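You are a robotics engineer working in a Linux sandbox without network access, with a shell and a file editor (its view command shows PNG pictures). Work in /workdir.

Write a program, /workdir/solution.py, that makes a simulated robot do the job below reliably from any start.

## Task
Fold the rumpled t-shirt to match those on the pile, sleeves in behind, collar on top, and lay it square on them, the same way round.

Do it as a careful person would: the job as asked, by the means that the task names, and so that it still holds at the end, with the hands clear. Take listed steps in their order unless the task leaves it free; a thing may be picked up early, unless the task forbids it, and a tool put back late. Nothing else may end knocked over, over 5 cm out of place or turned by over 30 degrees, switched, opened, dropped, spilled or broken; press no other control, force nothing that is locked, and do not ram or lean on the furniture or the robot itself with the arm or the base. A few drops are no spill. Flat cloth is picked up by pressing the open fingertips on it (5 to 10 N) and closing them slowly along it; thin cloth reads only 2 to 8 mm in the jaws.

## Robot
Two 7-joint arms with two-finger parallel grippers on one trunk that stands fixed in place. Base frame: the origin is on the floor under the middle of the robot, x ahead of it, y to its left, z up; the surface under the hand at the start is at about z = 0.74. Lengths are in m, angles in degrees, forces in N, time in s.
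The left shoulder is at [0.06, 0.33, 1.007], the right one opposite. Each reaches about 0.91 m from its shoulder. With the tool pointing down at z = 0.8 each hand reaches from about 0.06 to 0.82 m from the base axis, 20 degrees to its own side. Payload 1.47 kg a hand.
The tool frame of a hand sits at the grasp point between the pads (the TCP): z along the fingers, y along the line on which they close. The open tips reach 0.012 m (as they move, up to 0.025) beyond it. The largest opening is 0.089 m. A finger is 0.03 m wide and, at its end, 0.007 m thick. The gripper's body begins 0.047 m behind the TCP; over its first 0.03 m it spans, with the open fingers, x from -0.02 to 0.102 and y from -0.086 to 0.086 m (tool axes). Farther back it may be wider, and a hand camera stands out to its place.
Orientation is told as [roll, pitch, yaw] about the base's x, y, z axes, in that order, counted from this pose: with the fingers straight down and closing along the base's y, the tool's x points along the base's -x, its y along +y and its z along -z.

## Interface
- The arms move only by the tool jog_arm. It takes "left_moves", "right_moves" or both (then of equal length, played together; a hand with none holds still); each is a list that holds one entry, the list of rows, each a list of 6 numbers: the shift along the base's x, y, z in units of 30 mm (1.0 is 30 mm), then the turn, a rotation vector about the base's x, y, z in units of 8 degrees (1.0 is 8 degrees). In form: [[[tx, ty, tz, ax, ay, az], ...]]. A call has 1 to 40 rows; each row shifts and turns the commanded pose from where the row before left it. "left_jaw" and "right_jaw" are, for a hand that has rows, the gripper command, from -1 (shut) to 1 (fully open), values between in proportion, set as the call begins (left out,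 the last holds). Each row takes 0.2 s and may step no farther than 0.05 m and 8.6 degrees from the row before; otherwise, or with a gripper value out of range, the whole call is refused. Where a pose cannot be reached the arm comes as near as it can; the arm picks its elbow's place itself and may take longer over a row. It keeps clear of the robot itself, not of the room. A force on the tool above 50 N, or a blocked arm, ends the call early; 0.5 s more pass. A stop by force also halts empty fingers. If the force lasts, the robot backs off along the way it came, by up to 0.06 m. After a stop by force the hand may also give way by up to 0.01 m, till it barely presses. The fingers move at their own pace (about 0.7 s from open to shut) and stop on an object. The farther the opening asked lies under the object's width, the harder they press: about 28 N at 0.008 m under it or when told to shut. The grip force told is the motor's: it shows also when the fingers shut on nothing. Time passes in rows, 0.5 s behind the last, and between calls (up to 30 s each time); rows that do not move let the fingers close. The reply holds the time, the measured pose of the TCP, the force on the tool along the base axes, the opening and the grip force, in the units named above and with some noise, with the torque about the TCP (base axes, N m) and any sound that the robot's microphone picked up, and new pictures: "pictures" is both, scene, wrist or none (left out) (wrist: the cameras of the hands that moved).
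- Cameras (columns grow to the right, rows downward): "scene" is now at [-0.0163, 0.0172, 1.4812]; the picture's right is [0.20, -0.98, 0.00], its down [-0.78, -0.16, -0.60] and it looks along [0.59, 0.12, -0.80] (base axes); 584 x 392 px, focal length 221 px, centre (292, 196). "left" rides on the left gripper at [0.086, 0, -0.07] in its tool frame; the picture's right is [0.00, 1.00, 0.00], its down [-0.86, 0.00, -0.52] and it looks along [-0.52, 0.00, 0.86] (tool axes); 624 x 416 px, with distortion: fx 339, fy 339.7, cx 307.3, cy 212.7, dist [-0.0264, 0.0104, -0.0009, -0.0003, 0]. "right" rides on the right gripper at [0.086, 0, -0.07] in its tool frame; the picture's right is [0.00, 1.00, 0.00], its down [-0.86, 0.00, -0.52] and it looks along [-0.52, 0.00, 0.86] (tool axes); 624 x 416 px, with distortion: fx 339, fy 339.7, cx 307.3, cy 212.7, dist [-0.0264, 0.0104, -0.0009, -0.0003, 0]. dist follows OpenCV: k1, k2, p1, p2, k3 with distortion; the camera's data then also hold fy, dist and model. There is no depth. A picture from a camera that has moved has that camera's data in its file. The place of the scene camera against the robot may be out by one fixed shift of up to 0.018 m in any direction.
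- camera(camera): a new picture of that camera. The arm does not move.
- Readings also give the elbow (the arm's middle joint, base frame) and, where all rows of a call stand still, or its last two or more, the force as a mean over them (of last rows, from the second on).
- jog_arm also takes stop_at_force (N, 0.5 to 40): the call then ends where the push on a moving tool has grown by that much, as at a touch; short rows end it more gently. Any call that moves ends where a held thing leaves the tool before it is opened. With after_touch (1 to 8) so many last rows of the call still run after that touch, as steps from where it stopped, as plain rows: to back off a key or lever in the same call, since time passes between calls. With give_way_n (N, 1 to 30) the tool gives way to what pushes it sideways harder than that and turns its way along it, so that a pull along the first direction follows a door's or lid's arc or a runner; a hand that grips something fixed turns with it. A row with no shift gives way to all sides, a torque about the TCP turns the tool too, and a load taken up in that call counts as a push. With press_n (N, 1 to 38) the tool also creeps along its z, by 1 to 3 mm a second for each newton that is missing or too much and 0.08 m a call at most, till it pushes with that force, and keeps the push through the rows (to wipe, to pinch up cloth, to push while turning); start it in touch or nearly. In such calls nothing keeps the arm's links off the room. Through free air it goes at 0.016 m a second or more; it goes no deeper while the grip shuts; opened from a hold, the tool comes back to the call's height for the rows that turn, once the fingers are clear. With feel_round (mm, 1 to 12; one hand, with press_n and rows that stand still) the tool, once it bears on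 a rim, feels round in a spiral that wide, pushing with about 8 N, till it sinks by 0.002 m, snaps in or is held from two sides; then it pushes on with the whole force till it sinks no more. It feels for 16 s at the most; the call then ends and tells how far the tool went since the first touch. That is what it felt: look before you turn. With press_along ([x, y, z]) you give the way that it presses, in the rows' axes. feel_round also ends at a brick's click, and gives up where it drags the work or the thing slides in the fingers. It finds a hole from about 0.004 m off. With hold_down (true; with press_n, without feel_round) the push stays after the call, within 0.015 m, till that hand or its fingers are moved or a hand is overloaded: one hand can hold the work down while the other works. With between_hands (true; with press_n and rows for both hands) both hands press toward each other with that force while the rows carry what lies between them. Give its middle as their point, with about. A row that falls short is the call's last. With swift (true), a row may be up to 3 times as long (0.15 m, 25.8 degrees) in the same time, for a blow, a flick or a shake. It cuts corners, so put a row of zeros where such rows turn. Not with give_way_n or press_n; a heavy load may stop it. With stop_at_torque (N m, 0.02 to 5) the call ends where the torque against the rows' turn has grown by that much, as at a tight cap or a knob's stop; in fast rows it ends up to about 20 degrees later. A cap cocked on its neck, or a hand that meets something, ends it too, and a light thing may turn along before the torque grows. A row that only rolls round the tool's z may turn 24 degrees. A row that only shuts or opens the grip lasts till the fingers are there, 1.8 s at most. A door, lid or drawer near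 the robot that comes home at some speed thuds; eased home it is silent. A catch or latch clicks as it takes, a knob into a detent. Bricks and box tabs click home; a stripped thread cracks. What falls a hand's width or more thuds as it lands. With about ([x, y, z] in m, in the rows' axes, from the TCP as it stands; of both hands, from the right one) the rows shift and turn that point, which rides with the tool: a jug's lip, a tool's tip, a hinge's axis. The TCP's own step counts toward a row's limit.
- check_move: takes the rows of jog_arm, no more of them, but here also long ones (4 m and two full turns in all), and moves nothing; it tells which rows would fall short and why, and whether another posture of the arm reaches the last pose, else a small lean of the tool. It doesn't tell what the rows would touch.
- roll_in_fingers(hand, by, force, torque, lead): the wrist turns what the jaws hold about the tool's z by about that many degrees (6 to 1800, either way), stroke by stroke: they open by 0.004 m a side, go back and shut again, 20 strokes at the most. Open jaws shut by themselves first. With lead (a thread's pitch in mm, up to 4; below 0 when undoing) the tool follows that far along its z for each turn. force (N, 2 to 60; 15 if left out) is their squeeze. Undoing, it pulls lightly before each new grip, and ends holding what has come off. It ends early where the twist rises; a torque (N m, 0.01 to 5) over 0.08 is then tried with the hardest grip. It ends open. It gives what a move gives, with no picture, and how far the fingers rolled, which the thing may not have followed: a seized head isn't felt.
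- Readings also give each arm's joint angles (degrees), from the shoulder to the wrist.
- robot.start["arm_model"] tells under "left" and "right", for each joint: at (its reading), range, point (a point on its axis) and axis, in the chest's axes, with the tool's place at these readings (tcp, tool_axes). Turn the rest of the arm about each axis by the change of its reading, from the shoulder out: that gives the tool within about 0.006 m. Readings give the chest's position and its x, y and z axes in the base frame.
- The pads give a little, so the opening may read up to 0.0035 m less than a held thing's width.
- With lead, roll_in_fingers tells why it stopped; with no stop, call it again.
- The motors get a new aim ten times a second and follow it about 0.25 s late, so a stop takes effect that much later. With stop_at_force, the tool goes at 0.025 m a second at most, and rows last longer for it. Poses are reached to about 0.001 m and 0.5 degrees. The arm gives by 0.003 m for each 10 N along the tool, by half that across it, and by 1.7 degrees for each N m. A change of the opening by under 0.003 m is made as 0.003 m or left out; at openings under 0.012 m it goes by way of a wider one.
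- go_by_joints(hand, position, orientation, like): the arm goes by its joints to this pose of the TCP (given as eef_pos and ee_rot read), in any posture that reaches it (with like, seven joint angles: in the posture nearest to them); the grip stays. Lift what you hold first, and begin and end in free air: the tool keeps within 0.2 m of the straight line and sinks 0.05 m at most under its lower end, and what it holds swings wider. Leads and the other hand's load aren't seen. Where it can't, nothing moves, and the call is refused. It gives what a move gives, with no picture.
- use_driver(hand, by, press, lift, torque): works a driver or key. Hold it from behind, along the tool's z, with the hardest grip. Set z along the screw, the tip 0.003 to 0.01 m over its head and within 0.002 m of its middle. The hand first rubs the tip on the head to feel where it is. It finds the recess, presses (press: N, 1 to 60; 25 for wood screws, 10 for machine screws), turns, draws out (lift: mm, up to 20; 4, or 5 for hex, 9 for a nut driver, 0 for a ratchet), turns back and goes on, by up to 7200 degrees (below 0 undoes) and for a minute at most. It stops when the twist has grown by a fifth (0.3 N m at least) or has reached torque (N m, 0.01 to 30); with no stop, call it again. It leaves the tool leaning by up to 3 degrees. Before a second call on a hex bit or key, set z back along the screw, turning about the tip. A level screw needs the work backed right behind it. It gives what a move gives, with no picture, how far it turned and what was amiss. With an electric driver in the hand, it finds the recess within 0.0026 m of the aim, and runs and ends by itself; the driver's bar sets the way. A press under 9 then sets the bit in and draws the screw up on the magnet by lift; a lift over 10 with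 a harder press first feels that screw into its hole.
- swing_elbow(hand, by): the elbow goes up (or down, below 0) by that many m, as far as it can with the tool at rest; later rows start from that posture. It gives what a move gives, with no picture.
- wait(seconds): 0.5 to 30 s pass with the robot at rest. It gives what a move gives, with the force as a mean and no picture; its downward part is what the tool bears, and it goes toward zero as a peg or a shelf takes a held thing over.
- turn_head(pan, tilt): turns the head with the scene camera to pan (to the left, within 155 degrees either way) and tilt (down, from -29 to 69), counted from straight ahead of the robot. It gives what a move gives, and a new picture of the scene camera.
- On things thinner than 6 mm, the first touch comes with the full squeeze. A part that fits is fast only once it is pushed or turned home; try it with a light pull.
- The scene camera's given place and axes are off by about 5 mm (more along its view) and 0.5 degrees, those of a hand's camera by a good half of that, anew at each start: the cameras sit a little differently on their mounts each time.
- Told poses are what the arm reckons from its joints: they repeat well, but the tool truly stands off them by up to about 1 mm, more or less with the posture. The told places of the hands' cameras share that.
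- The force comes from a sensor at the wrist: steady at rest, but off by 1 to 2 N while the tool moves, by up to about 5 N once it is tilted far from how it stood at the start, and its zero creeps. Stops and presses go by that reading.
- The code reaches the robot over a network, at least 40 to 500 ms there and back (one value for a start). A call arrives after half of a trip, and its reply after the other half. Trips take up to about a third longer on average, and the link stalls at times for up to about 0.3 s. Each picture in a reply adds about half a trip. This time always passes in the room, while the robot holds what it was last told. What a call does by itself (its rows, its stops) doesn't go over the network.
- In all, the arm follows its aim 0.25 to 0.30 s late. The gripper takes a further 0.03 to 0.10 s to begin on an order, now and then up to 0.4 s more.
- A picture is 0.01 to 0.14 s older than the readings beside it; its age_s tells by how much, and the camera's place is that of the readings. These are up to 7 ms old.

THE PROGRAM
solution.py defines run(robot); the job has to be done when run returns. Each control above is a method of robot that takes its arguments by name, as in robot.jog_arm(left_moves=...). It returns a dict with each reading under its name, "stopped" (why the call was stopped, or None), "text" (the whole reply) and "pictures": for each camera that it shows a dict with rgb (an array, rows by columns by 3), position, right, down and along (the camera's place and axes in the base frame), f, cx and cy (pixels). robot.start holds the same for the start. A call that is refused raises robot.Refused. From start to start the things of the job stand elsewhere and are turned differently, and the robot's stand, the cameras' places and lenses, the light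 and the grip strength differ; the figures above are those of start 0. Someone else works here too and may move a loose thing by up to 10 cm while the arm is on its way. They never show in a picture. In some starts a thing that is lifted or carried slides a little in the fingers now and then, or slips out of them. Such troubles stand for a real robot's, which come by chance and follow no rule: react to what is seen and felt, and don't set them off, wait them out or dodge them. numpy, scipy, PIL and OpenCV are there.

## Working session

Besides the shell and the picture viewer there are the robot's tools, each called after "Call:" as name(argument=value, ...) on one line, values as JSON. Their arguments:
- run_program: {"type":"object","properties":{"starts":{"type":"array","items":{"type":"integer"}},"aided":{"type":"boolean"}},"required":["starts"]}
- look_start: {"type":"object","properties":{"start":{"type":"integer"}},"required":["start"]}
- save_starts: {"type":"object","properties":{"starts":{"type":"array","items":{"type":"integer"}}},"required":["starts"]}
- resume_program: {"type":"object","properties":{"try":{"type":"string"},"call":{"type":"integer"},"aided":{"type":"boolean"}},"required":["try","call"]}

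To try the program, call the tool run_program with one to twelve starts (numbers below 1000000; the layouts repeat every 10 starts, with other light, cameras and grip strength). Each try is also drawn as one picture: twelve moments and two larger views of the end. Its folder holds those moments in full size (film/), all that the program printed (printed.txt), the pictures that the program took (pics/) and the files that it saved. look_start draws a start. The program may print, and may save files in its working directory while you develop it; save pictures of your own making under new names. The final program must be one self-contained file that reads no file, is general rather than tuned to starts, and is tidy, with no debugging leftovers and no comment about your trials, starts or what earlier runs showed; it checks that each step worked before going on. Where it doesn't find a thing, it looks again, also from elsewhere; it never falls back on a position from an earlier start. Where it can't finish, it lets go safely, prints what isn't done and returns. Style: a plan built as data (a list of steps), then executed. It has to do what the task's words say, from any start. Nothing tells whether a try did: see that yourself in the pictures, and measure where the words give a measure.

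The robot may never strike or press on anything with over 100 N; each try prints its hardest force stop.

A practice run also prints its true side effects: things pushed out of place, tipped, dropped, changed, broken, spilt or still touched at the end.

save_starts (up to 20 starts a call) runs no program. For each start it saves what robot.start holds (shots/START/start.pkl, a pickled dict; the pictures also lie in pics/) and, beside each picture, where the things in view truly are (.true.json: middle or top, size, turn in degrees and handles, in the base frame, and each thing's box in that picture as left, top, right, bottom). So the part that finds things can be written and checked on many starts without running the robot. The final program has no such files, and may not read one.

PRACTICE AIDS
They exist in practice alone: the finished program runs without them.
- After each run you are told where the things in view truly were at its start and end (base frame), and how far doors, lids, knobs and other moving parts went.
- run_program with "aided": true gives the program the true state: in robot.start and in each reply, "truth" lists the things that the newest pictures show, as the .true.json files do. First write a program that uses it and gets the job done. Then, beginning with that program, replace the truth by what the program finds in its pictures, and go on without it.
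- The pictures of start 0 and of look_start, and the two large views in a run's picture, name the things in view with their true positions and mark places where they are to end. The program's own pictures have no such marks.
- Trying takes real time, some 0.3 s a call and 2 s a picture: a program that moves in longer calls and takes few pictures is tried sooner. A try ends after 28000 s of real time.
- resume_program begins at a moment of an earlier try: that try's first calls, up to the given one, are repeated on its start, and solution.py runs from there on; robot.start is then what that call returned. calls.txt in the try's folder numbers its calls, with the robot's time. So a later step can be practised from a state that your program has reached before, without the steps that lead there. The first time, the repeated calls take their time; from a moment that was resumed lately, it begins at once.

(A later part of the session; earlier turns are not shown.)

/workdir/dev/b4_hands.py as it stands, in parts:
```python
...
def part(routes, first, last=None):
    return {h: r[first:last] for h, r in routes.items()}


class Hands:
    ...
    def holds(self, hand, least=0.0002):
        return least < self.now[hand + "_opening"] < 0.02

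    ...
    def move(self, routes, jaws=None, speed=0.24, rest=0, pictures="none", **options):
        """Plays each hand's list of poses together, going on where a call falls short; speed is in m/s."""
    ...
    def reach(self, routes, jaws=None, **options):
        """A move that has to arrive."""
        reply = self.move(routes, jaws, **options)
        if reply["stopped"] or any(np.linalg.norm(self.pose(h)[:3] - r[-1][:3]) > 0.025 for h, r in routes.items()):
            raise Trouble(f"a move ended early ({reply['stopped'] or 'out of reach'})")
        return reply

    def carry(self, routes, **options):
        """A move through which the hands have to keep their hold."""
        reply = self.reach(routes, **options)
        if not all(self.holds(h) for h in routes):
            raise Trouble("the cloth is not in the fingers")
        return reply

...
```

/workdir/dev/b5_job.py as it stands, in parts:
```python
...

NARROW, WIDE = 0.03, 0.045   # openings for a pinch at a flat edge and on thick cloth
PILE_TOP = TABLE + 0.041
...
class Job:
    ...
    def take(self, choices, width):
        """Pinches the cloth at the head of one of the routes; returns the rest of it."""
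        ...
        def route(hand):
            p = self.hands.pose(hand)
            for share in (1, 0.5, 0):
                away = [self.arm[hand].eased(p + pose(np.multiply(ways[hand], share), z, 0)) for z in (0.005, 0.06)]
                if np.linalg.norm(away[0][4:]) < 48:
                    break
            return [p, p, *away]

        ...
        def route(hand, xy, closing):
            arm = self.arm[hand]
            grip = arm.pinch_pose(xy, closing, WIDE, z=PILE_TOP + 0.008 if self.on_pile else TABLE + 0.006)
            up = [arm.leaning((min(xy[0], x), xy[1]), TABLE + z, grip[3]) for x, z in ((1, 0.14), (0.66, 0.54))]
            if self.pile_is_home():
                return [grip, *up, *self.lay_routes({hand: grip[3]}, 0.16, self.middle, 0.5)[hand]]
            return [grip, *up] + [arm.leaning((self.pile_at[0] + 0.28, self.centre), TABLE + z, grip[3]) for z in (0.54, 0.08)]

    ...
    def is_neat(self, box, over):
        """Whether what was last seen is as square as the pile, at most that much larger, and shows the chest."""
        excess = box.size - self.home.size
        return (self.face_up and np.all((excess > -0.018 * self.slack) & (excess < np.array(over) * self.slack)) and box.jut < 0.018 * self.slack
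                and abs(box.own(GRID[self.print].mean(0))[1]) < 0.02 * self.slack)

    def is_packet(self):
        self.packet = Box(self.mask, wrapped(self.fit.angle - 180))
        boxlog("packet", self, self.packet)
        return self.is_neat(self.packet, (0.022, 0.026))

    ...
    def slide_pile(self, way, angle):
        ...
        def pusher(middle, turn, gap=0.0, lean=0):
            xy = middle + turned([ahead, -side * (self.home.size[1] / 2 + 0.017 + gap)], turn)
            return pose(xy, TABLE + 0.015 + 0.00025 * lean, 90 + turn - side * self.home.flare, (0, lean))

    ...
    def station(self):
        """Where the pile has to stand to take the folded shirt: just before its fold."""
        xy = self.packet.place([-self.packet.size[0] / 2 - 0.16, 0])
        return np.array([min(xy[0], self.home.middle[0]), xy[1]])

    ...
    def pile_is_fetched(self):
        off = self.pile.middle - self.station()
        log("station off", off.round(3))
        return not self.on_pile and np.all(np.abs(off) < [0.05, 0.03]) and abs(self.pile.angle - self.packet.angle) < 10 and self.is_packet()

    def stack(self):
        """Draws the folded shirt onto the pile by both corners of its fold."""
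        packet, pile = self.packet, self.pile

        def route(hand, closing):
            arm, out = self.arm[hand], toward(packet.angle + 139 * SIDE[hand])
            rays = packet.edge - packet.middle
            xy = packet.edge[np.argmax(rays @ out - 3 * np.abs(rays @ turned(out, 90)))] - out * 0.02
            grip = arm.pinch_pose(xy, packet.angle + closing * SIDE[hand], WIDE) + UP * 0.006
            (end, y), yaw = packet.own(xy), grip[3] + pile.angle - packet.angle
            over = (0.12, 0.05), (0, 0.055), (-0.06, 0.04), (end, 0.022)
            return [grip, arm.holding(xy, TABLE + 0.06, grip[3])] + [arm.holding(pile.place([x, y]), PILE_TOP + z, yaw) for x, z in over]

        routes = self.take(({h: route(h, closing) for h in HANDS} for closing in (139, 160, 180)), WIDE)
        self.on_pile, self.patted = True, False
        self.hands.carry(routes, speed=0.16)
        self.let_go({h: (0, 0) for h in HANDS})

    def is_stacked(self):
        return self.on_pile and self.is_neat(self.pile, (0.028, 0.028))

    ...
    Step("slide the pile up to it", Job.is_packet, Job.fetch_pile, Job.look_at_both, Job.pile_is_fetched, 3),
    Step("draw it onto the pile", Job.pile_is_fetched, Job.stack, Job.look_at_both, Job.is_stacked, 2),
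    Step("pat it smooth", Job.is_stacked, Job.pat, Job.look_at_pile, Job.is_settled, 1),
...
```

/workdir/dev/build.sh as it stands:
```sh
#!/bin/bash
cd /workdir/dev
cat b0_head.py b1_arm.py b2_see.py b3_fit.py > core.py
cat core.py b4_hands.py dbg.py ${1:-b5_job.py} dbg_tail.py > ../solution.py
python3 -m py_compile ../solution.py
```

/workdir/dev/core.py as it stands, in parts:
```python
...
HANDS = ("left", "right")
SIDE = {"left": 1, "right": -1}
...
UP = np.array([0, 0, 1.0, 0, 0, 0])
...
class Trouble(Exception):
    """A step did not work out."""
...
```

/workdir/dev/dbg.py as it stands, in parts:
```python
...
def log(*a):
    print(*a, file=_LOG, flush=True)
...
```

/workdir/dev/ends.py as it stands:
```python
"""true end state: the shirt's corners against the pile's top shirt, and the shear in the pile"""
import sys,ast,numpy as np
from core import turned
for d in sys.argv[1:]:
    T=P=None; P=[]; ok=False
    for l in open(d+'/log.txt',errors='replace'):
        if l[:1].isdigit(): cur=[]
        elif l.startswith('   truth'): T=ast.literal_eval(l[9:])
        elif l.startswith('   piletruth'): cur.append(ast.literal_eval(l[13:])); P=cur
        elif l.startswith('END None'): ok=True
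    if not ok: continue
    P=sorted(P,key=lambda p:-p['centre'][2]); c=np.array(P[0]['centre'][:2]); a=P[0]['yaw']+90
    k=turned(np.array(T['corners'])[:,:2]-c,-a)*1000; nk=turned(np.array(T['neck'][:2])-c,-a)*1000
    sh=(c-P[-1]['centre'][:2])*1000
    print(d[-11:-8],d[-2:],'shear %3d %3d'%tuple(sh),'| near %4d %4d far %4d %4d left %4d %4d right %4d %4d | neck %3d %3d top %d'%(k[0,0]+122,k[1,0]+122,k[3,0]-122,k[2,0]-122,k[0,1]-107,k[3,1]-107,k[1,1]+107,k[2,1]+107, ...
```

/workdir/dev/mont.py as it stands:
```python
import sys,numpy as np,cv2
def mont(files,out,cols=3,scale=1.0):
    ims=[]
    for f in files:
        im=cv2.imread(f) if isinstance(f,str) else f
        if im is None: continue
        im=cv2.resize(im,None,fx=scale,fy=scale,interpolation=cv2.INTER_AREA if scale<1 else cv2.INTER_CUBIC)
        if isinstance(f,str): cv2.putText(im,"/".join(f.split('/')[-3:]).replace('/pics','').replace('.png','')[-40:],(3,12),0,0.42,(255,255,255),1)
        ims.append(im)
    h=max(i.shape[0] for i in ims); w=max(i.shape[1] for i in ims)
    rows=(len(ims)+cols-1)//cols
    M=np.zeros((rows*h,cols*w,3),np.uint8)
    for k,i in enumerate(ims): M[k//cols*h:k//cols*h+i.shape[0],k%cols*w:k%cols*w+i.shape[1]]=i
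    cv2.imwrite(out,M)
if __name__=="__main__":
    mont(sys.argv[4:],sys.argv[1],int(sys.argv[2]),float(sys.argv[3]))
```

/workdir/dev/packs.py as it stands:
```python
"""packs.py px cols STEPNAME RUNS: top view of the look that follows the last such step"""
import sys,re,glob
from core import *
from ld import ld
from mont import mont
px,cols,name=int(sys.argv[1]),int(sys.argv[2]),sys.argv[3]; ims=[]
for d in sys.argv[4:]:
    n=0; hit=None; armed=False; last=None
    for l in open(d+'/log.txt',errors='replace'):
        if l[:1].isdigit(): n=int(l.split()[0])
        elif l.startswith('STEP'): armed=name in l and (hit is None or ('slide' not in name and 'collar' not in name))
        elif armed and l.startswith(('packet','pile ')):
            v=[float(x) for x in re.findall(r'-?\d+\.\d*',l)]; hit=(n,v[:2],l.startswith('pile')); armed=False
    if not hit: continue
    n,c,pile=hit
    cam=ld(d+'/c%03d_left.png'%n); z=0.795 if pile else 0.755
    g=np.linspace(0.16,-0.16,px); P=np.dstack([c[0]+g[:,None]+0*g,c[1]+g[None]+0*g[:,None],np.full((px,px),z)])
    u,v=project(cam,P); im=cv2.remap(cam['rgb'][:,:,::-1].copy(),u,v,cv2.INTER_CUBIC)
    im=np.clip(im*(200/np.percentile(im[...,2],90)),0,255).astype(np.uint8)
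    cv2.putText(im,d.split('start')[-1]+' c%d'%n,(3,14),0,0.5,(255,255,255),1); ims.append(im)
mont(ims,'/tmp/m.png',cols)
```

```bash
cd /workdir/dev; cat > fin.py <<'E'
"""the program's own measures of packet and end state"""
import sys,re,numpy as np
num=lambda l:[float(x) for x in re.findall(r'-?\d+\.\d*',l)]
f=lambda v:'%3d x %3d a%5.1f fl%5.1f jut %2d pr %3d %3d'%(v[2]*1e3,v[3]*1e3,v[4],v[5],v[6]*1e3,v[8]*1e3,v[9]*1e3)
for d in sys.argv[1:]:
    step=''; ok=False; home=None
    for l in open(d+'/log.txt',errors='replace'):
        if l.startswith('STEP'):
            step=l[5:]
            if step.startswith('draw'): pk,pl=lastpk,last
        elif l.startswith('packet'): lastpk=num(l)
        elif l.startswith('pile '):
            last=num(l); home=home or last
            if step.startswith('draw'): after=last
        elif l.startswith('END None'): ok=True
    if ok: print(d[-11:-8],d[-2:],'home %d x %d'%(home[2]*1e3,home[3]*1e3),'| pk',f(pk)[:9],f(pk)[-10:],'| drawn',f(after)[:9],'da%5.1f'%(after[4]-pl[4]),f(after)[-17:],'| end',f(last),'off %d %d'%((last[0]-home[0])*1e3,(last[1]-home[1])*1e3))
E
python3 fin.py ../runs/039_start* ../runs/044_start* ../runs/036_start30 ../runs/037_start48 ../runs/038_start52
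```

```text
039 60 home 231 x 207 | pk 233 x 215 pr -15  -9 | drawn 231 x 230 da -1.4 jut 11 pr -33 -12 | end 234 x 225 a  2.4 fl  2.9 jut  9 pr -33 -12 off 1 3
039 61 home 232 x 208 | pk 226 x 212 pr -29  -7 | drawn 237 x 209 da  1.1 jut  4 pr -43   1 | end 236 x 215 a  3.2 fl  2.2 jut  2 pr -44   3 off -6 -1
039 62 home 232 x 210 | pk 230 x 212 pr -32  -9 | drawn 244 x 224 da -0.3 jut  6 pr -53 -12 | end 243 x 218 a  1.5 fl  1.1 jut  3 pr -54  -7 off 2 -3
039 63 home 227 x 204 | pk 221 x 198 pr -14   3 | drawn 230 x 202 da -3.0 jut 10 pr -35   4 | end 224 x 203 a -0.6 fl  1.3 jut 12 pr -35   6 off -8 0
039 64 home 227 x 205 | pk 216 x 219 pr -24  -4 | drawn 235 x 218 da -2.7 jut  2 pr -52 -10 | end 232 x 220 a -0.2 fl  0.7 jut  2 pr -47  -7 off -1 5
039 65 home 232 x 210 | pk 232 x 233 pr -28   3 | drawn 242 x 232 da -1.8 jut  4 pr -51   0 | end 241 x 233 a  1.1 fl  2.6 jut  7 pr -50  -1 off -2 6
039 66 home 229 x 206 | pk 233 x 210 pr -35   1 | drawn 243 x 221 da  1.2 jut  7 pr -55   0 | end 238 x 210 a  4.2 fl  0.7 jut  3 pr -53   5 off 1 -4
039 67 home 231 x 208 | pk 230 x 224 pr -29  -4 | drawn 239 x 228 da -2.2 jut  5 pr -47  -3 | end 239 x 225 a  1.8 fl  0.4 jut  3 pr -48  -2 off -8 -5
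039 68 home 227 x 205 | pk 223 x 209 pr -19  -8 | drawn 232 x 199 da  0.0 jut  5 pr -50  -1 | end 232 x 202 a -0.8 fl  1.1 jut  4 pr -48   4 off 4 -4
039 69 home 233 x 208 | pk 234 x 210 pr -32 -10 | drawn 241 x 219 da  2.1 jut  3 pr -53 -15 | end 243 x 216 a  0.6 fl -1.0 jut  4 pr -56 -17 off 0 8
044 70 home 233 x 211 | pk 223 x 208 pr -18  -4 | drawn 231 x 206 da -0.9 jut  3 pr -36   0 | end 238 x 210 a  1.3 fl  1.9 jut 10 pr -34   4 off -1 -5
044 71 home 233 x 209 | pk 226 x 210 pr -16   1 | drawn 238 x 218 da  0.4 jut  4 pr -40   4 | end 239 x 215 a  4.4 fl  3.1 jut  2 pr -37  10 off -8 -8
044 72 home 231 x 208 | pk 230 x 208 pr -31   3 | drawn 243 x 218 da -1.5 jut  6 pr -54  -1 | end 246 x 221 a  1.9 fl  1.7 jut  8 pr -53   1 off -5 6
044 73 home 231 x 207 | pk 224 x 212 pr -20  -7 | drawn 243 x 218 da -3.7 jut  8 pr -43   2 | end 242 x 214 a -0.6 fl  1.8 jut  6 pr -45   3 off -11 -9
044 74 home 227 x 205 | pk 217 x 194 pr -17  -4 | drawn 226 x 202 da -0.3 jut  8 pr -35  -3 | end 230 x 205 a  2.0 fl  2.0 jut 12 pr -33   4 off -4 3
044 75 home 232 x 208 | pk 215 x 210 pr -33   2 | drawn 243 x 222 da -1.9 jut  7 pr -57  -1 | end 242 x 224 a  3.6 fl  4.5 jut  8 pr -58  -2 off -9 -1
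044 76 home 233 x 209 | pk 228 x 227 pr -23 -13 | drawn 249 x 220 da -6.7 jut 12 pr -37 -11 | end 250 x 228 a -0.7 fl  1.9 jut  9 pr -37 -12 off -3 3
044 77 home 231 x 207 | pk 226 x 217 pr -31  -3 | drawn 244 x 225 da  3.4 jut  6 pr -53  -1 | end 243 x 220 a  5.1 fl  1.5 jut  4 pr -52  -2 off 7 7
044 78 home 229 x 207 | pk 234 x 202 pr -21   1 | drawn 226 x 198 da  0.7 jut  5 pr -39   3 | end 232 x 212 a  2.4 fl  2.2 jut 11 pr -33   6 off -5 8
044 79 home 232 x 207 | pk 227 x 208 pr -44  -2 | drawn 252 x 210 da  1.2 jut  2 pr -62  -4 | end 252 x 210 a  2.3 fl  2.4 jut  3 pr -61  -3 off 6 -1
036 30 home 229 x 207 | pk 222 x 212 pr -29   3 | drawn 256 x 231 da -7.1 jut 12 pr -48   2 | end 258 x 223 a  3.1 fl  2.0 jut 10 pr -46   3 off -12 -2
037 48 home 229 x 205 | pk 226 x 217 pr -12 -12 | drawn 231 x 210 da  1.4 jut  3 pr -39 -10 | end 229 x 213 a  2.4 fl  1.5 jut  2 pr -38  -2 off -6 3
038 52 home 226 x 204 | pk 233 x 196 pr -33  -6 | drawn 240 x 208 da  0.6 jut 10 pr -57  -4 | end 235 x 198 a  3.1 fl  1.4 jut  7 pr -56   2 off -6 -8
```

```bash
cd /workdir/dev; grep -a -A22 "STEP slide the pile up" ../runs/044_start71/log.txt | grep -av "truth" | head -24 | sed 's/|r .*//' | cut -c1-330
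```

```text
STEP slide the pile up to it
risk 0.0 {'left': (0, [-27.0, -19.0, -2.0, 123.0, 11.0, 48.0, -34.0])}
157 go_by_joints t 422.6 real 3.4 stop None |l [0.5029, 0.543, 1.1208] [-6.5, 29.8, 178.4] F[0.2, 0.3, 0.2] o0.0 g22.1 E[0.0179, 0.3102, 1.301] J[-27.2, -19.1, -1.5, 122.3, 11.1, 48.1, -33.9] 
158 jog_arm t 424.8 real 2.5 stop None |l [0.5023, 0.5441, 1.1196] [-6.7, 30.2, 178.2] F[0.5, -0.4, 0.2] o0.0887 g0.1 E[0.0168, 0.3099, 1.3009] J[-27.1, -19.3, -1.7, 122.9, 11.4, 47.3, -34.4] 
area 0.0468 print 0.0039
pile [0.602 0.604] [0.232 0.208] angle 1.5 flare 2.9 jut 0.003 print 0.0039 [-0.042  0.008] creases 16
slide [[0.628, 0.738, 0.757, 94.367], [0.493, 0.419, 0.755, 90.113], [0.493, 0.179, 0.755, 90.113]]
risk 1.34 {'left': (0, [-24.0, 31.0, -0.0, 68.0, 0.0, 81.0, -110.0])}
159 go_by_joints t 427.6 real 2.0 stop None |l [0.6284, 0.5824, 1.0091] [0.3, 0.0, 94.3] F[0.3, -0.2, 0.0] o0.0887 g0.0 E[0.24, 0.41, 1.23] J[-24.2, 31.2, 0.4, 67.3, -0.3, 81.8, -109.4] 
160 jog_arm t 429.3 real 1.0 stop None |l [0.6291, 0.7373, 0.8218] [-0.9, -7.9, 94.2] F[0.5, -0.4, 2.0] o0.0887 g0.3 E[0.282, 0.4719, 1.1461] J[-31.9, 52.1, -3.1, 64.8, -4.6, 58.6, -117.3] 
161 jog_arm t 433.0 real 2.2 stop stopped in row 2 (left hand): the force on the tool changed by as much as was asked; the commanded pose now lies on the row's line, as far along as the tool got |l [0.6266, 0.7383, 0.7551] [-0.7, -8.0, 94.8] F[1.1, 0.1, 1.6] o0.0887 g0.1 E[0.2921, 0.4791, 1.1199] J[-32.1, 57.6, -3.2, 66.2, -5.1,
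TROUBLE a move ended early (stopped in row 2 (left hand): the force on the tool changed by as much as was asked; the commanded pose now lies on the row's line, as far along as the tool got)
162 jog_arm t 435.0 real 1.4 stop None |l [0.6268, 0.7384, 0.8148] [-0.8, -8.0, 94.8] F[0.5, -0.3, 0.2] o0.0887 g0.1 E[0.282, 0.473, 1.145] J[-32.2, 52.2, -2.8, 65.6, -5.2, 57.7, -116.5] 
163 jog_arm t 436.6 real 1.1 stop None |l [0.6271, 0.581, 1.0115] [0.1, 0.0, 94.6] F[0.0, -0.1, 0.9] o0.0887 g0.1 E[0.237, 0.4109, 1.2333] J[-25.2, 30.6, 2.1, 68.0, -1.1, 81.5, -108.7] 
--
STEP slide the pile up to it
risk 0.0 {'left': (0, [-27.0, -19.0, -2.0, 123.0, 11.0, 48.0, -34.0])}
168 go_by_joints t 446.6 real 2.1 stop None |l [0.5022, 0.5438, 1.1197] [-6.4, 30.1, 178.3] F[0.1, -0.3, 0.2] o0.0 g22.4 E[0.017, 0.311, 1.3009] J[-26.7, -19.3, -2.1, 122.8, 11.4, 47.6, -34.3] 
169 jog_arm t 448.1 real 1.8 stop None |l [0.5025, 0.5444, 1.1204] [-6.8, 29.9, 178.0] F[0.4, -0.3, 0.3] o0.0887 g0.1 E[0.0181, 0.311, 1.3007] J[-26.7, -19.1, -2.0, 122.5, 10.9, 47.8, -34.2] 
area 0.0466 print 0.004
pile [0.602 0.604] [0.231 0.208] angle 1.1 flare 3.1 jut 0.004 print 0.0040 [-0.041  0.008] creases 15
slide [[0.629, 0.738, 0.757, 94.204], [0.494, 0.42, 0.755, 90.003], [0.494, 0.18, 0.755, 90.003]]
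risk 1.3 {'left': (0, [-24.0, 31.0, -0.0, 68.0, 0.0, 81.0, -110.0])}
170 go_by_joints t 451.1 real 2.7 stop None |l [0.6289, 0.5823, 1.0105] [0.0, 0.1, 94.0] F[0.6, -0.1, 0.1] o0.0887 g0.1 E[0.24, 0.41, 1.2303] J[-24.2, 31.2, 0.3, 67.2, -0.1, 81.7, -109.9] 
```

```bash
cd /workdir/dev; cp b5_job.py old_b5_044.py; python3 - <<'E'
s=open('b5_job.py').read()
def rep(a,b):
    global s
    assert s.count(a)==1,a
    s=s.replace(a,b)
rep("""NARROW, WIDE = 0.03, 0.045   # openings for a pinch at a flat edge and on thick cloth""",
    """NARROW, WIDE, WIDEST = 0.03, 0.045, 0.06   # openings for a pinch at a flat edge, on thick cloth and round a folded corner""")
rep("packet.angle + closing * SIDE[hand], WIDE) + UP * 0.006","packet.angle + closing * SIDE[hand], WIDEST) + UP * 0.006")
rep("""        routes = self.take(({h: route(h, closing) for h in HANDS} for closing in (139, 160, 180)), WIDE)
        self.on_pile, self.patted = True, False
        self.hands.carry(routes, speed=0.16)
""","""        routes = self.take(({h: route(h, closing) for h in HANDS} for closing in (139, 160, 180)), WIDEST)
        self.hands.reach(part(routes, 0, 1), speed=0.16)
        if not all(self.hands.holds(h, 0.004) for h in HANDS):
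            self.hands.move({h: [r[0] - UP * 0.035] for h, r in routes.items()})
            raise Trouble("not all layers of the corners are in the fingers")
        self.on_pile, self.patted = True, False
        self.hands.carry(part(routes, 1), speed=0.16)
""")
rep("Job.stack, Job.look_at_both, Job.is_stacked, 2)","Job.stack, Job.look_at_both, Job.is_stacked, 3)")
rep("self.is_neat(self.packet, (0.022, 0.026))","self.is_neat(self.packet, (0.022, 0.031))")
rep("self.is_neat(self.pile, (0.028, 0.028))","self.is_neat(self.pile, (0.024, 0.028))")
rep("-self.packet.size[0] / 2 - 0.16, 0]","-self.packet.size[0] / 2 - 0.168, 0]")
rep("np.all(np.abs(off) < [0.05, 0.03])","np.all(np.abs(off + [0.01, 0]) < [0.042, 0.03])")
rep("TABLE + 0.015 + 0.00025 * lean","TABLE + 0.015 + 0.0005 * lean")
open('b5_job.py','w').write(s)
E
./build.sh
```

```text
(no output)
```

Call:
run_program(starts=[80,81,82,83,84,85,86,87,88,89], aided=true)

```text
start 80: the program ran to its end; ended at 374 s after 127 calls; force stops 0; side effects: none; picture: runs/049_start80/film.png
truly, at the start (base frame, m): rumpled orange t-shirt middle [0.573, 0.05, 0.766], its own corners (two of the hem, then the upper outer ends) [[0.518, 0.026, 0.746], [0.544, 0.074, 0.742], [0.583, 0.017, 0.741], [0.57, 0.196, 0.747]], the middle of its top edge [0.612, 0.089, 0.742], 20% lying open; folded orange t-shirt middle [0.555, 0.507, 0.771], turned -89.0 degrees
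truly, at the end (base frame, m): rumpled orange t-shirt middle [0.537, 0.504, 0.791], its own corners (two of the hem, then the upper outer ends) [[0.654, 0.572, 0.791], [0.666, 0.482, 0.79], [0.543, 0.545, 0.787], [0.546, 0.488, 0.793]], the middle of its top edge [0.644, 0.51, 0.787], 30% lying open; folded orange t-shirt middle [0.556, 0.511, 0.771], turned -86.0 degrees; folded orange t-shirt middle [0.565, 0.508, 0.75], turned -88.0 degrees
Done: the shirt lies folded on the pile.

start 81: the program ran to its end; ended at 322 s after 127 calls; force stops 0; side effects: none; picture: runs/049_start81/film.png
truly, at the start (base frame, m): rumpled orange t-shirt middle [0.662, 0.251, 0.766], its own corners (two of the hem, then the upper outer ends) [[0.611, 0.22, 0.746], [0.63, 0.27, 0.742], [0.677, 0.22, 0.741], [0.637, 0.395, 0.747]], the middle of its top edge [0.695, 0.295, 0.742], 20% lying open; red plug middle [0.648, -0.25, 0.746], turned -90.0 degrees; folded orange t-shirt middle [0.604, 0.607, 0.771], turned -89.0 degrees; folded orange t-shirt middle [0.613, 0.612, 0.75], turned -91.0 degrees
truly, at the end (base frame, m): rumpled orange t-shirt middle [0.603, 0.61, 0.791], its own corners (two of the hem, then the upper outer ends) [[0.707, 0.649, 0.79], [0.714, 0.559, 0.787], [0.636, 0.632, 0.787], [0.632, 0.583, 0.792]], the middle of its top edge [0.722, 0.623, 0.786], 29% lying open; folded orange t-shirt middle [0.606, 0.612, 0.771], turned -87.0 degrees; folded orange t-shirt middle [0.615, 0.608, 0.75], turned -89.0 degrees
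Done: the shirt lies folded on the pile.

start 82: the program ran to its end; ended at 358 s after 135 calls; force stops 0; side effects: none; picture: runs/049_start82/film.png
truly, at the start (base frame, m): rumpled orange t-shirt middle [0.518, 0.03, 0.766], its own corners (two of the hem, then the upper outer ends) [[0.46, 0.019, 0.746], [0.494, 0.059, 0.742], [0.521, -0.004, 0.741], [0.545, 0.174, 0.747]], the middle of its top edge [0.565, 0.06, 0.742], 20% lying open; red plug middle [0.498, -0.35, 0.746], turned -90.0 degrees; folded orange t-shirt middle [0.454, 0.507, 0.771], turned -89.0 degrees; folded orange t-shirt middle [0.463, 0.512, 0.75], turned -91.0 degrees
truly, at the end (base frame, m): rumpled orange t-shirt middle [0.447, 0.512, 0.791], its own corners (two of the hem, then the upper outer ends) [[0.572, 0.561, 0.792], [0.575, 0.474, 0.79], [0.474, 0.542, 0.787], [0.423, 0.603, 0.793]], the middle of its top edge [0.556, 0.516, 0.787], 29% lying open; folded orange t-shirt middle [0.463, 0.511, 0.771], turned -88.0 degrees; folded orange t-shirt middle [0.471, 0.509, 0.75], turned -88.0 degrees
Done: the shirt lies folded on the pile.

start 83: the program ran to its end; ended at 351 s after 133 calls; force stops 0; side effects: none; picture: runs/049_start83/film.png
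truly, at the start (base frame, m): rumpled orange t-shirt middle [0.525, 0.011, 0.766], its own corners (two of the hem, then the upper outer ends) [[0.471, -0.014, 0.746], [0.495, 0.034, 0.742], [0.536, -0.022, 0.741], [0.517, 0.157, 0.747]], the middle of its top edge [0.563, 0.051, 0.742], 21% lying open; red plug middle [0.498, -0.45, 0.746], turned -90.0 degrees; folded orange t-shirt middle [0.454, 0.407, 0.771], turned -89.0 degrees; folded orange t-shirt middle [0.463, 0.412, 0.75], turned -91.0 degrees
truly, at the end (base frame, m): rumpled orange t-shirt middle [0.441, 0.409, 0.79], its own corners (two of the hem, then the upper outer ends) [[0.566, 0.456, 0.798], [0.555, 0.343, 0.785], [0.466, 0.445, 0.787], [0.463, 0.403, 0.791]], the middle of its top edge [0.545, 0.396, 0.788], 31% lying open; folded orange t-shirt middle [0.465, 0.405, 0.75], turned -90.0 degrees
Done: the shirt lies folded on the pile.

start 84: the program ran to its end; ended at 770 s after 306 calls; force stops 0; side effects: none; picture: runs/049_start84/film.png
truly, at the start (base frame, m): rumpled orange t-shirt middle [0.633, 0.122, 0.766], its own corners (two of the hem, then the upper outer ends) [[0.581, 0.092, 0.746], [0.601, 0.142, 0.742], [0.647, 0.09, 0.741], [0.613, 0.266, 0.747]], the middle of its top edge [0.668, 0.164, 0.742], 20% lying open; red plug middle [0.598, -0.35, 0.746], turned -90.0 degrees
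truly, at the end (base frame, m): rumpled orange t-shirt middle [0.546, 0.505, 0.792], its own corners (two of the hem, then the upper outer ends) [[0.652, 0.537, 0.788], [0.665, 0.467, 0.79], [0.552, 0.544, 0.789], [0.585, 0.488, 0.793]], the middle of its top edge [0.665, 0.484, 0.794], 29% lying open; folded orange t-shirt middle [0.556, 0.513, 0.771], turned -87.0 degrees; folded orange t-shirt middle [0.568, 0.509, 0.75], turned -88.0 degrees
Done: the shirt lies folded on the pile.

start 85: the program ran to its end; ended at 410 s after 135 calls; force stops 0; side effects: none; picture: runs/049_start85/film.png
truly, at the start (base frame, m): rumpled orange t-shirt middle [0.476, -0.044, 0.766], its own corners (two of the hem, then the upper outer ends) [[0.417, -0.043, 0.746], [0.459, -0.011, 0.742], [0.472, -0.079, 0.741], [0.534, 0.09, 0.747]], the middle of its top edge [0.528, -0.025, 0.742], 20% lying open; folded orange t-shirt middle [0.504, 0.357, 0.771], turned -89.0 degrees; folded orange t-shirt middle [0.513, 0.362, 0.75], turned -91.0 degrees; red plug middle [0.548, -0.5, 0.746], turned -90.0 degrees
truly, at the end (base frame, m): rumpled orange t-shirt middle [0.498, 0.358, 0.792], its own corners (two of the hem, then the upper outer ends) [[0.621, 0.399, 0.79], [0.61, 0.324, 0.787], [0.505, 0.372, 0.786], [0.468, 0.45, 0.8]], the middle of its top edge [0.607, 0.359, 0.786], 26% lying open; folded orange t-shirt middle [0.494, 0.366, 0.771], turned -90.0 degrees; folded orange t-shirt middle [0.516, 0.362, 0.75], turned -89.0 degrees
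Done: the shirt lies folded on the pile.

start 86: the program ran to its end; ended at 401 s after 144 calls; force stops 1, the hardest at 50 N; side effects: none; picture: runs/049_start86/film.png
truly, at the start (base frame, m): rumpled orange t-shirt middle [0.624, 0.22, 0.766], its own corners (two of the hem, then the upper outer ends) [[0.583, 0.176, 0.746], [0.588, 0.23, 0.742], [0.646, 0.193, 0.741], [0.563, 0.353, 0.747]], the middle of its top edge [0.645, 0.271, 0.742], 20% lying open; folded orange t-shirt middle [0.555, 0.607, 0.771], turned -89.0 degrees; red plug middle [0.598, -0.25, 0.746], turned -90.0 degrees
truly, at the end (base frame, m): rumpled orange t-shirt middle [0.539, 0.609, 0.791], its own corners (two of the hem, then the upper outer ends) [[0.642, 0.669, 0.79], [0.661, 0.582, 0.793], [0.559, 0.648, 0.788], [0.574, 0.59, 0.79]], the middle of its top edge [0.652, 0.62, 0.789], 29% lying open; folded orange t-shirt middle [0.558, 0.611, 0.771], turned -85.0 degrees; folded orange t-shirt middle [0.567, 0.609, 0.75], turned -86.0 degrees
Done: the shirt lies folded on the pile.

start 87: the program ran to its end; ended at 367 s after 136 calls; force stops 0; side effects: none; picture: runs/049_start87/film.png
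truly, at the start (base frame, m): rumpled orange t-shirt middle [0.564, 0.232, 0.766], its own corners (two of the hem, then the upper outer ends) [[0.506, 0.22, 0.746], [0.54, 0.261, 0.742], [0.568, 0.198, 0.741], [0.59, 0.376, 0.747]], the middle of its top edge [0.61, 0.262, 0.742], 20% lying open; folded orange t-shirt middle [0.505, 0.607, 0.771], turned -89.0 degrees; folded orange t-shirt middle [0.513, 0.612, 0.75], turned -91.0 degrees; red plug middle [0.548, -0.25, 0.746], turned -90.0 degrees
truly, at the end (base frame, m): rumpled orange t-shirt middle [0.495, 0.607, 0.792], its own corners (two of the hem, then the upper outer ends) [[0.616, 0.663, 0.793], [0.618, 0.565, 0.788], [0.529, 0.63, 0.795], [0.471, 0.668, 0.791]], the middle of its top edge [0.605, 0.609, 0.787], 29% lying open; folded orange t-shirt middle [0.508, 0.612, 0.771], turned -90.0 degrees; folded orange t-shirt middle [0.517, 0.607, 0.75], turned -89.0 degrees
Done: the shirt lies folded on the pile.

start 88: the program ran to its end; ended at 391 s after 136 calls; force stops 0; side effects: none; picture: runs/049_start88/film.png
truly, at the start (base frame, m): rumpled orange t-shirt middle [0.574, 0.21, 0.766], its own corners (two of the hem, then the upper outer ends) [[0.532, 0.168, 0.746], [0.539, 0.222, 0.742], [0.596, 0.183, 0.741], [0.519, 0.345, 0.747]], the middle of its top edge [0.597, 0.26, 0.742], 21% lying open; red plug middle [0.548, -0.25, 0.746], turned -90.0 degrees; folded orange t-shirt middle [0.505, 0.607, 0.771], turned -89.0 degrees
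truly, at the end (base frame, m): rumpled orange t-shirt middle [0.503, 0.608, 0.792], its own corners (two of the hem, then the upper outer ends) [[0.622, 0.667, 0.792], [0.626, 0.585, 0.794], [0.539, 0.629, 0.787], [0.515, 0.682, 0.793]], the middle of its top edge [0.609, 0.61, 0.791], 29% lying open; folded orange t-shirt middle [0.515, 0.608, 0.771], turned -88.0 degrees; folded orange t-shirt middle [0.523, 0.606, 0.75], turned -89.0 degrees
Done: the shirt lies folded on the pile.

start 89: the program ran to its end; ended at 363 s after 135 calls; force stops 0; side effects: none; picture: runs/049_start89/film.png
truly, at the start (base frame, m): rumpled orange t-shirt middle [0.473, -0.092, 0.766], its own corners (two of the hem, then the upper outer ends) [[0.42, -0.121, 0.746], [0.442, -0.071, 0.742], [0.486, -0.125, 0.741], [0.457, 0.053, 0.747]], the middle of its top edge [0.508, -0.051, 0.742], 20% lying open; folded orange t-shirt middle [0.404, 0.357, 0.771], turned -89.0 degrees; folded orange t-shirt middle [0.413, 0.362, 0.75], turned -91.0 degrees; red plug middle [0.448, -0.5, 0.746], turned -90.0 degrees
truly, at the end (base frame, m): rumpled orange t-shirt middle [0.387, 0.359, 0.792], its own corners (two of the hem, then the upper outer ends) [[0.507, 0.393, 0.791], [0.521, 0.311, 0.791], [0.379, 0.385, 0.788], [0.373, 0.431, 0.79]], the middle of its top edge [0.487, 0.354, 0.787], 29% lying open; folded orange t-shirt middle [0.397, 0.358, 0.771], turned -89.0 degrees; folded orange t-shirt middle [0.408, 0.355, 0.75], turned -90.0 degrees
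Done: the shirt lies folded on the pile.
```

```bash
cd /workdir/dev; python3 story.py ../runs/049_start*; python3 ends.py ../runs/049_start*; python3 drag.py ../runs/049_start* | cut -c1-104,135-; python3 fin.py ../runs/049_start*; python3 packs.py 300 5 "pile back" ../runs/049_start*
```

```text
80: a125 o19 h122 |@8 a125 o19 h122 OPEN |@22 a88 o48 h192 OPEN |@36 a82 o80 h335 HEM b13 c6 t248/218 j67 d1 |L@50 a181 o92 j4 d12 |R@62 a180 o93 j3 d12 |COL@74 TROUBLE cloth is not in fingers |FETCH@86 |STACK@97 |PAT@110 |BACK@119 END None
81: a294 o19 h78 |@8 a294 o19 h78 OPEN |@22 a75 o48 h179 OPEN |@36 a82 o77 h320 HEM b13 c20 t211/211 j46 d-3 |L@50 a182 o91 j1 d14 |R@62 a182 o96 j5 d1 |COL@74 |FETCH@86 |STACK@97 |PAT@110 |BACK@119 END None
82: a270 o19 h80 |@7 a270 o19 h80 OPEN |@23 a88 o48 h180 OPEN |@38 a83 o85 h341 HEM b5 c14 t203/215 j45 d-6 |L@52 a180 o92 j5 d11 |R@64 a181 o96 j2 d3 |COL@77 |FETCH@89 |STACK@103 |PAT@117 |BACK@127 END None
83: a127 o20 h138 |@8 a127 o20 h138 OPEN |@23 a76 o48 h181 OPEN |@38 a81 o78 h340 HEM b5 c18 t239/231 j62 d-1 |L@52 a178 o93 j5 d5 |R@65 a177 o95 j6 d0 |COL@77 |FETCH@89 |STACK@100 |PAT@114 |BACK@125 END None
84: a296 o20 h89 |@8 a296 o20 h89 OPEN |@22 a76 o47 h173 OPEN |@36 a81 o89 h348 HEM b6 c9 t228/214 j54 d-5 |L@50 a178 o93 j5 d8 |R@62 a178 o92 j11 d-4 |COL@74 |FETCH@86 |STACK@97 AFRESH draw it onto pile |OFF@110 |BACK@121 a265 o17 h173 |@131 a265 o17 h173 OPEN |@145 a73 o19 h76 OPEN |@159 a359 o49 h252 OPEN |@173 a83 o58 h219 OPEN b178 c49 t97/232 |@187 a258 o74 h313 HEM |@201 a180 o89 h346 HEM SIDE |@215 a89 o87 h337 HEM b12 c29 t221/242 j49 d-12 |L@229 a179 o97 j3 d3 |R@241 a179 o95 j-1 d5 |COL@253 |FETCH@265 |STACK@276 |PAT@289 |BACK@298 END None
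85: a265 o18 h78 |@9 a265 o18 h78 OPEN |@24 a71 o46 h149 OPEN |@39 a80 o90 h334 HEM b7 c22 t207/219 j45 d-9 |L@53 a179 o92 j4 d11 |R@66 a179 o93 j-3 d6 |COL@78 |FETCH@90 |STACK@101 |PAT@116 |BACK@127 END None
86: a303 o19 h81 |@8 a303 o19 h81 OPEN |@24 a73 o50 h178 OPEN |@39 a66 o84 h352 HEM b2 c6 t239/228 j60 d-9 |L@53 a178 o94 j3 d7 |R@65 a178 o95 j7 d17 |COL@78 |FETCH@90 |STACK@104 |PAT@118 |BACK@128 !l:the force on the tool passed i TROUBLE a move ended early (stopped in row 18 (l |BACK@136 END None
87: a271 o19 h83 |@9 a271 o19 h83 OPEN |@24 a75 o45 h158 OPEN |@39 a82 o90 h341 HEM b13 c35 t213/211 j43 d-6 |L@53 a180 o91 j1 d13 |R@65 a179 o95 j1 d9 |COL@78 |FETCH@90 |STACK@104 |PAT@118 |BACK@128 END None
88: a303 o19 h86 |@9 a303 o19 h86 OPEN |@24 a74 o47 h180 OPEN |@39 a82 o90 h335 HEM b7 c16 t214/208 j46 d-5 |L@53 a181 o88 j4 d18 |R@65 a180 o91 j-3 d11 |COL@78 |FETCH@90 |STACK@104 |PAT@118 |BACK@128 END None
89: a295 o19 h85 |@9 a295 o19 h85 OPEN |@24 a157 o46 h264 OPEN |@40 a81 o83 h337 HEM b10 c5 t214/250 j47 d-18 |L@54 a179 o95 j1 d13 |R@67 a176 o92 j0 d11 |COL@79 |FETCH@91 |STACK@102 |PAT@116 |BACK@127 END None
049 80 shear  -8   3 | near   -4   -1 far  -12   -3 left  -12    0 right    4    2 | neck -34  -7 top 27
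049 81 shear  -9   4 | near   19   13 far   -3  -12 left   -4  -12 right    5   -9 | neck  -5   4 top 31
049 82 shear  -7   2 | near    3    0 far   -3   -8 left   -2   -4 right    3   -4 | neck -28   1 top 31
049 83 shear  -8   4 | near   -1  234 far -230    4 left -204   12 right  -13  195 | neck -34 -17 top 31
049 84 shear -11   4 | near    5    7 far   -7   -3 left   -5  -21 right    6    0 | neck -14 -34 top 34
049 85 shear -22   4 | near   17   28 far    7   14 left  -27  -17 right   -2   10 | neck  -9  -7 top 33
049 86 shear  -8   2 | near   -7    1 far  -25  -14 left   -5    5 right    5    5 | neck -27   0 top 34
049 87 shear  -9   5 | near    0   12 far   -8   -1 left  -15   -2 right   -4    1 | neck -25  -3 top 33
049 88 shear  -8   2 | near    3    8 far  -11   -4 left  -10    8 right    5   10 | neck -27  -1 top 31
049 89 shear -10   3 | near    6   14 far    0    0 left  -13   -6 right    4    0 | neck -32  -5 top 31
049 85 shear -22   4 | pile-packet -248   1 dang   0.8 | packet 220 x 204 flare  0.1 | after-before  -9  [-0.8, 0.6, 0.0] o 0.0076 0.0097
049 84 shear -11   4 | pile-packet -258   3 dang  -0.4 | packet 224 x 216 flare -0.4 | after-before  -3  [0.4, 10.1, -0.8] o 0.0084 0.0093
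049 89 shear -10   3 | pile-packet -279  -1 dang  -0.6 | packet 226 x 209 flare  0.8 | after-before   1  [1.3, 5.2, -0.2] o 0.0072 0.0065
049 81 shear  -9   4 | pile-packet -247   0 dang   0.2 | packet 214 x 220 flare -0.3 | after-before  -2  [-0.1, 2.9, 0.4] o 0.0089 0.0079
049 87 shear  -9   5 | pile-packet -261   4 dang   0.4 | packet 226 x 212 flare  0.1 | after-before  -4  [0.4, 6.7, -0.2] o 0.0071 0.0082
049 80 shear  -8   3 | pile-packet -261   0 dang   1.0 | packet 228 x 217 flare -0.2 | after-before  -8 3] [0.7, 9.7, 0.2] o 0.0071 0.0076
049 86 shear  -8   2 | pile-packet -267   0 dang   1.9 | packet 231 x 218 flare -0.3 | after-before -11 ] [-0.6, 9.9, -0.1] o 0.0072 0.0085
049 83 shear  -8   4 | pile-packet -271   4 dang  -0.5 | packet 230 x 231 flare -0.1 | after-before  -2 ] [0.8, 8.4, 0.1] o 0.0075 0.0083
049 88 shear  -8   2 | pile-packet -268   2 dang   3.2 | packet 226 x 209 flare  1.3 | after-before  -5 2] [0.0, 11.1, -0.2] o 0.0072 0.0076
049 82 shear  -7   2 | pile-packet -265  -2 dang   1.0 | packet 227 x 215 flare  0.5 | after-before  -5  [0.3, 9.1, -0.3] o 0.0076 0.0069
049 80 home 229 x 206 | pk 228 x 217 pr -30  -8 | drawn 240 x 222 da -0.2 jut  3 pr -51  -9 | end 239 x 219 a  3.9 fl  1.2 jut  5 pr -51  -7 off -7 1
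049 81 home 230 x 207 | pk 214 x 220 pr -13   3 | drawn 222 x 216 da -1.3 jut  6 pr -36   0 | end 236 x 223 a  2.1 fl  2.6 jut  9 pr -35   2 off 2 2
049 82 home 229 x 206 | pk 227 x 215 pr -30  -2 | drawn 240 x 213 da -1.6 jut  4 pr -53  -1 | end 242 x 214 a -0.2 fl  1.4 jut  3 pr -53  -1 off 2 2
049 83 home 233 x 208 | pk 230 x 231 pr -36  -6 | drawn 244 x 231 da -5.7 jut  4 pr -62 -16 | end 246 x 235 a -1.6 fl  0.9 jut  2 pr -61 -13 off -1 6
049 84 home 229 x 205 | pk 224 x 216 pr -22  -2 | drawn 235 x 221 da -2.8 jut  4 pr -42  -3 | end 237 x 218 a  0.5 fl  0.5 jut  6 pr -41  -4 off -2 3
049 85 home 231 x 206 | pk 220 x 204 pr -21  -7 | drawn 237 x 207 da -2.6 jut  6 pr -42  -3 | end 237 x 205 a  1.0 fl  1.4 jut  8 pr -43  -4 off -3 -1
049 86 home 229 x 206 | pk 231 x 218 pr -23  -5 | drawn 233 x 225 da  1.1 jut  7 pr -39  -6 | end 234 x 220 a  6.1 fl  2.1 jut  7 pr -38  -4 off -10 3
049 87 home 229 x 206 | pk 226 x 212 pr -34 -10 | drawn 235 x 215 da  0.2 jut  3 pr -52  -6 | end 238 x 213 a  1.8 fl  1.9 jut  3 pr -49  -2 off -1 0
049 88 home 233 x 209 | pk 226 x 209 pr -30  -2 | drawn 236 x 224 da  2.7 jut  7 pr -46  -3 | end 239 x 220 a  3.3 fl  2.4 jut  3 pr -42   2 off 4 -1
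049 89 home 233 x 209 | pk 226 x 209 pr -30  -1 | drawn 239 x 205 da  0.0 jut  2 pr -50   2 | end 245 x 210 a -0.7 fl  1.0 jut  5 pr -55  -1 off -7 -2
```

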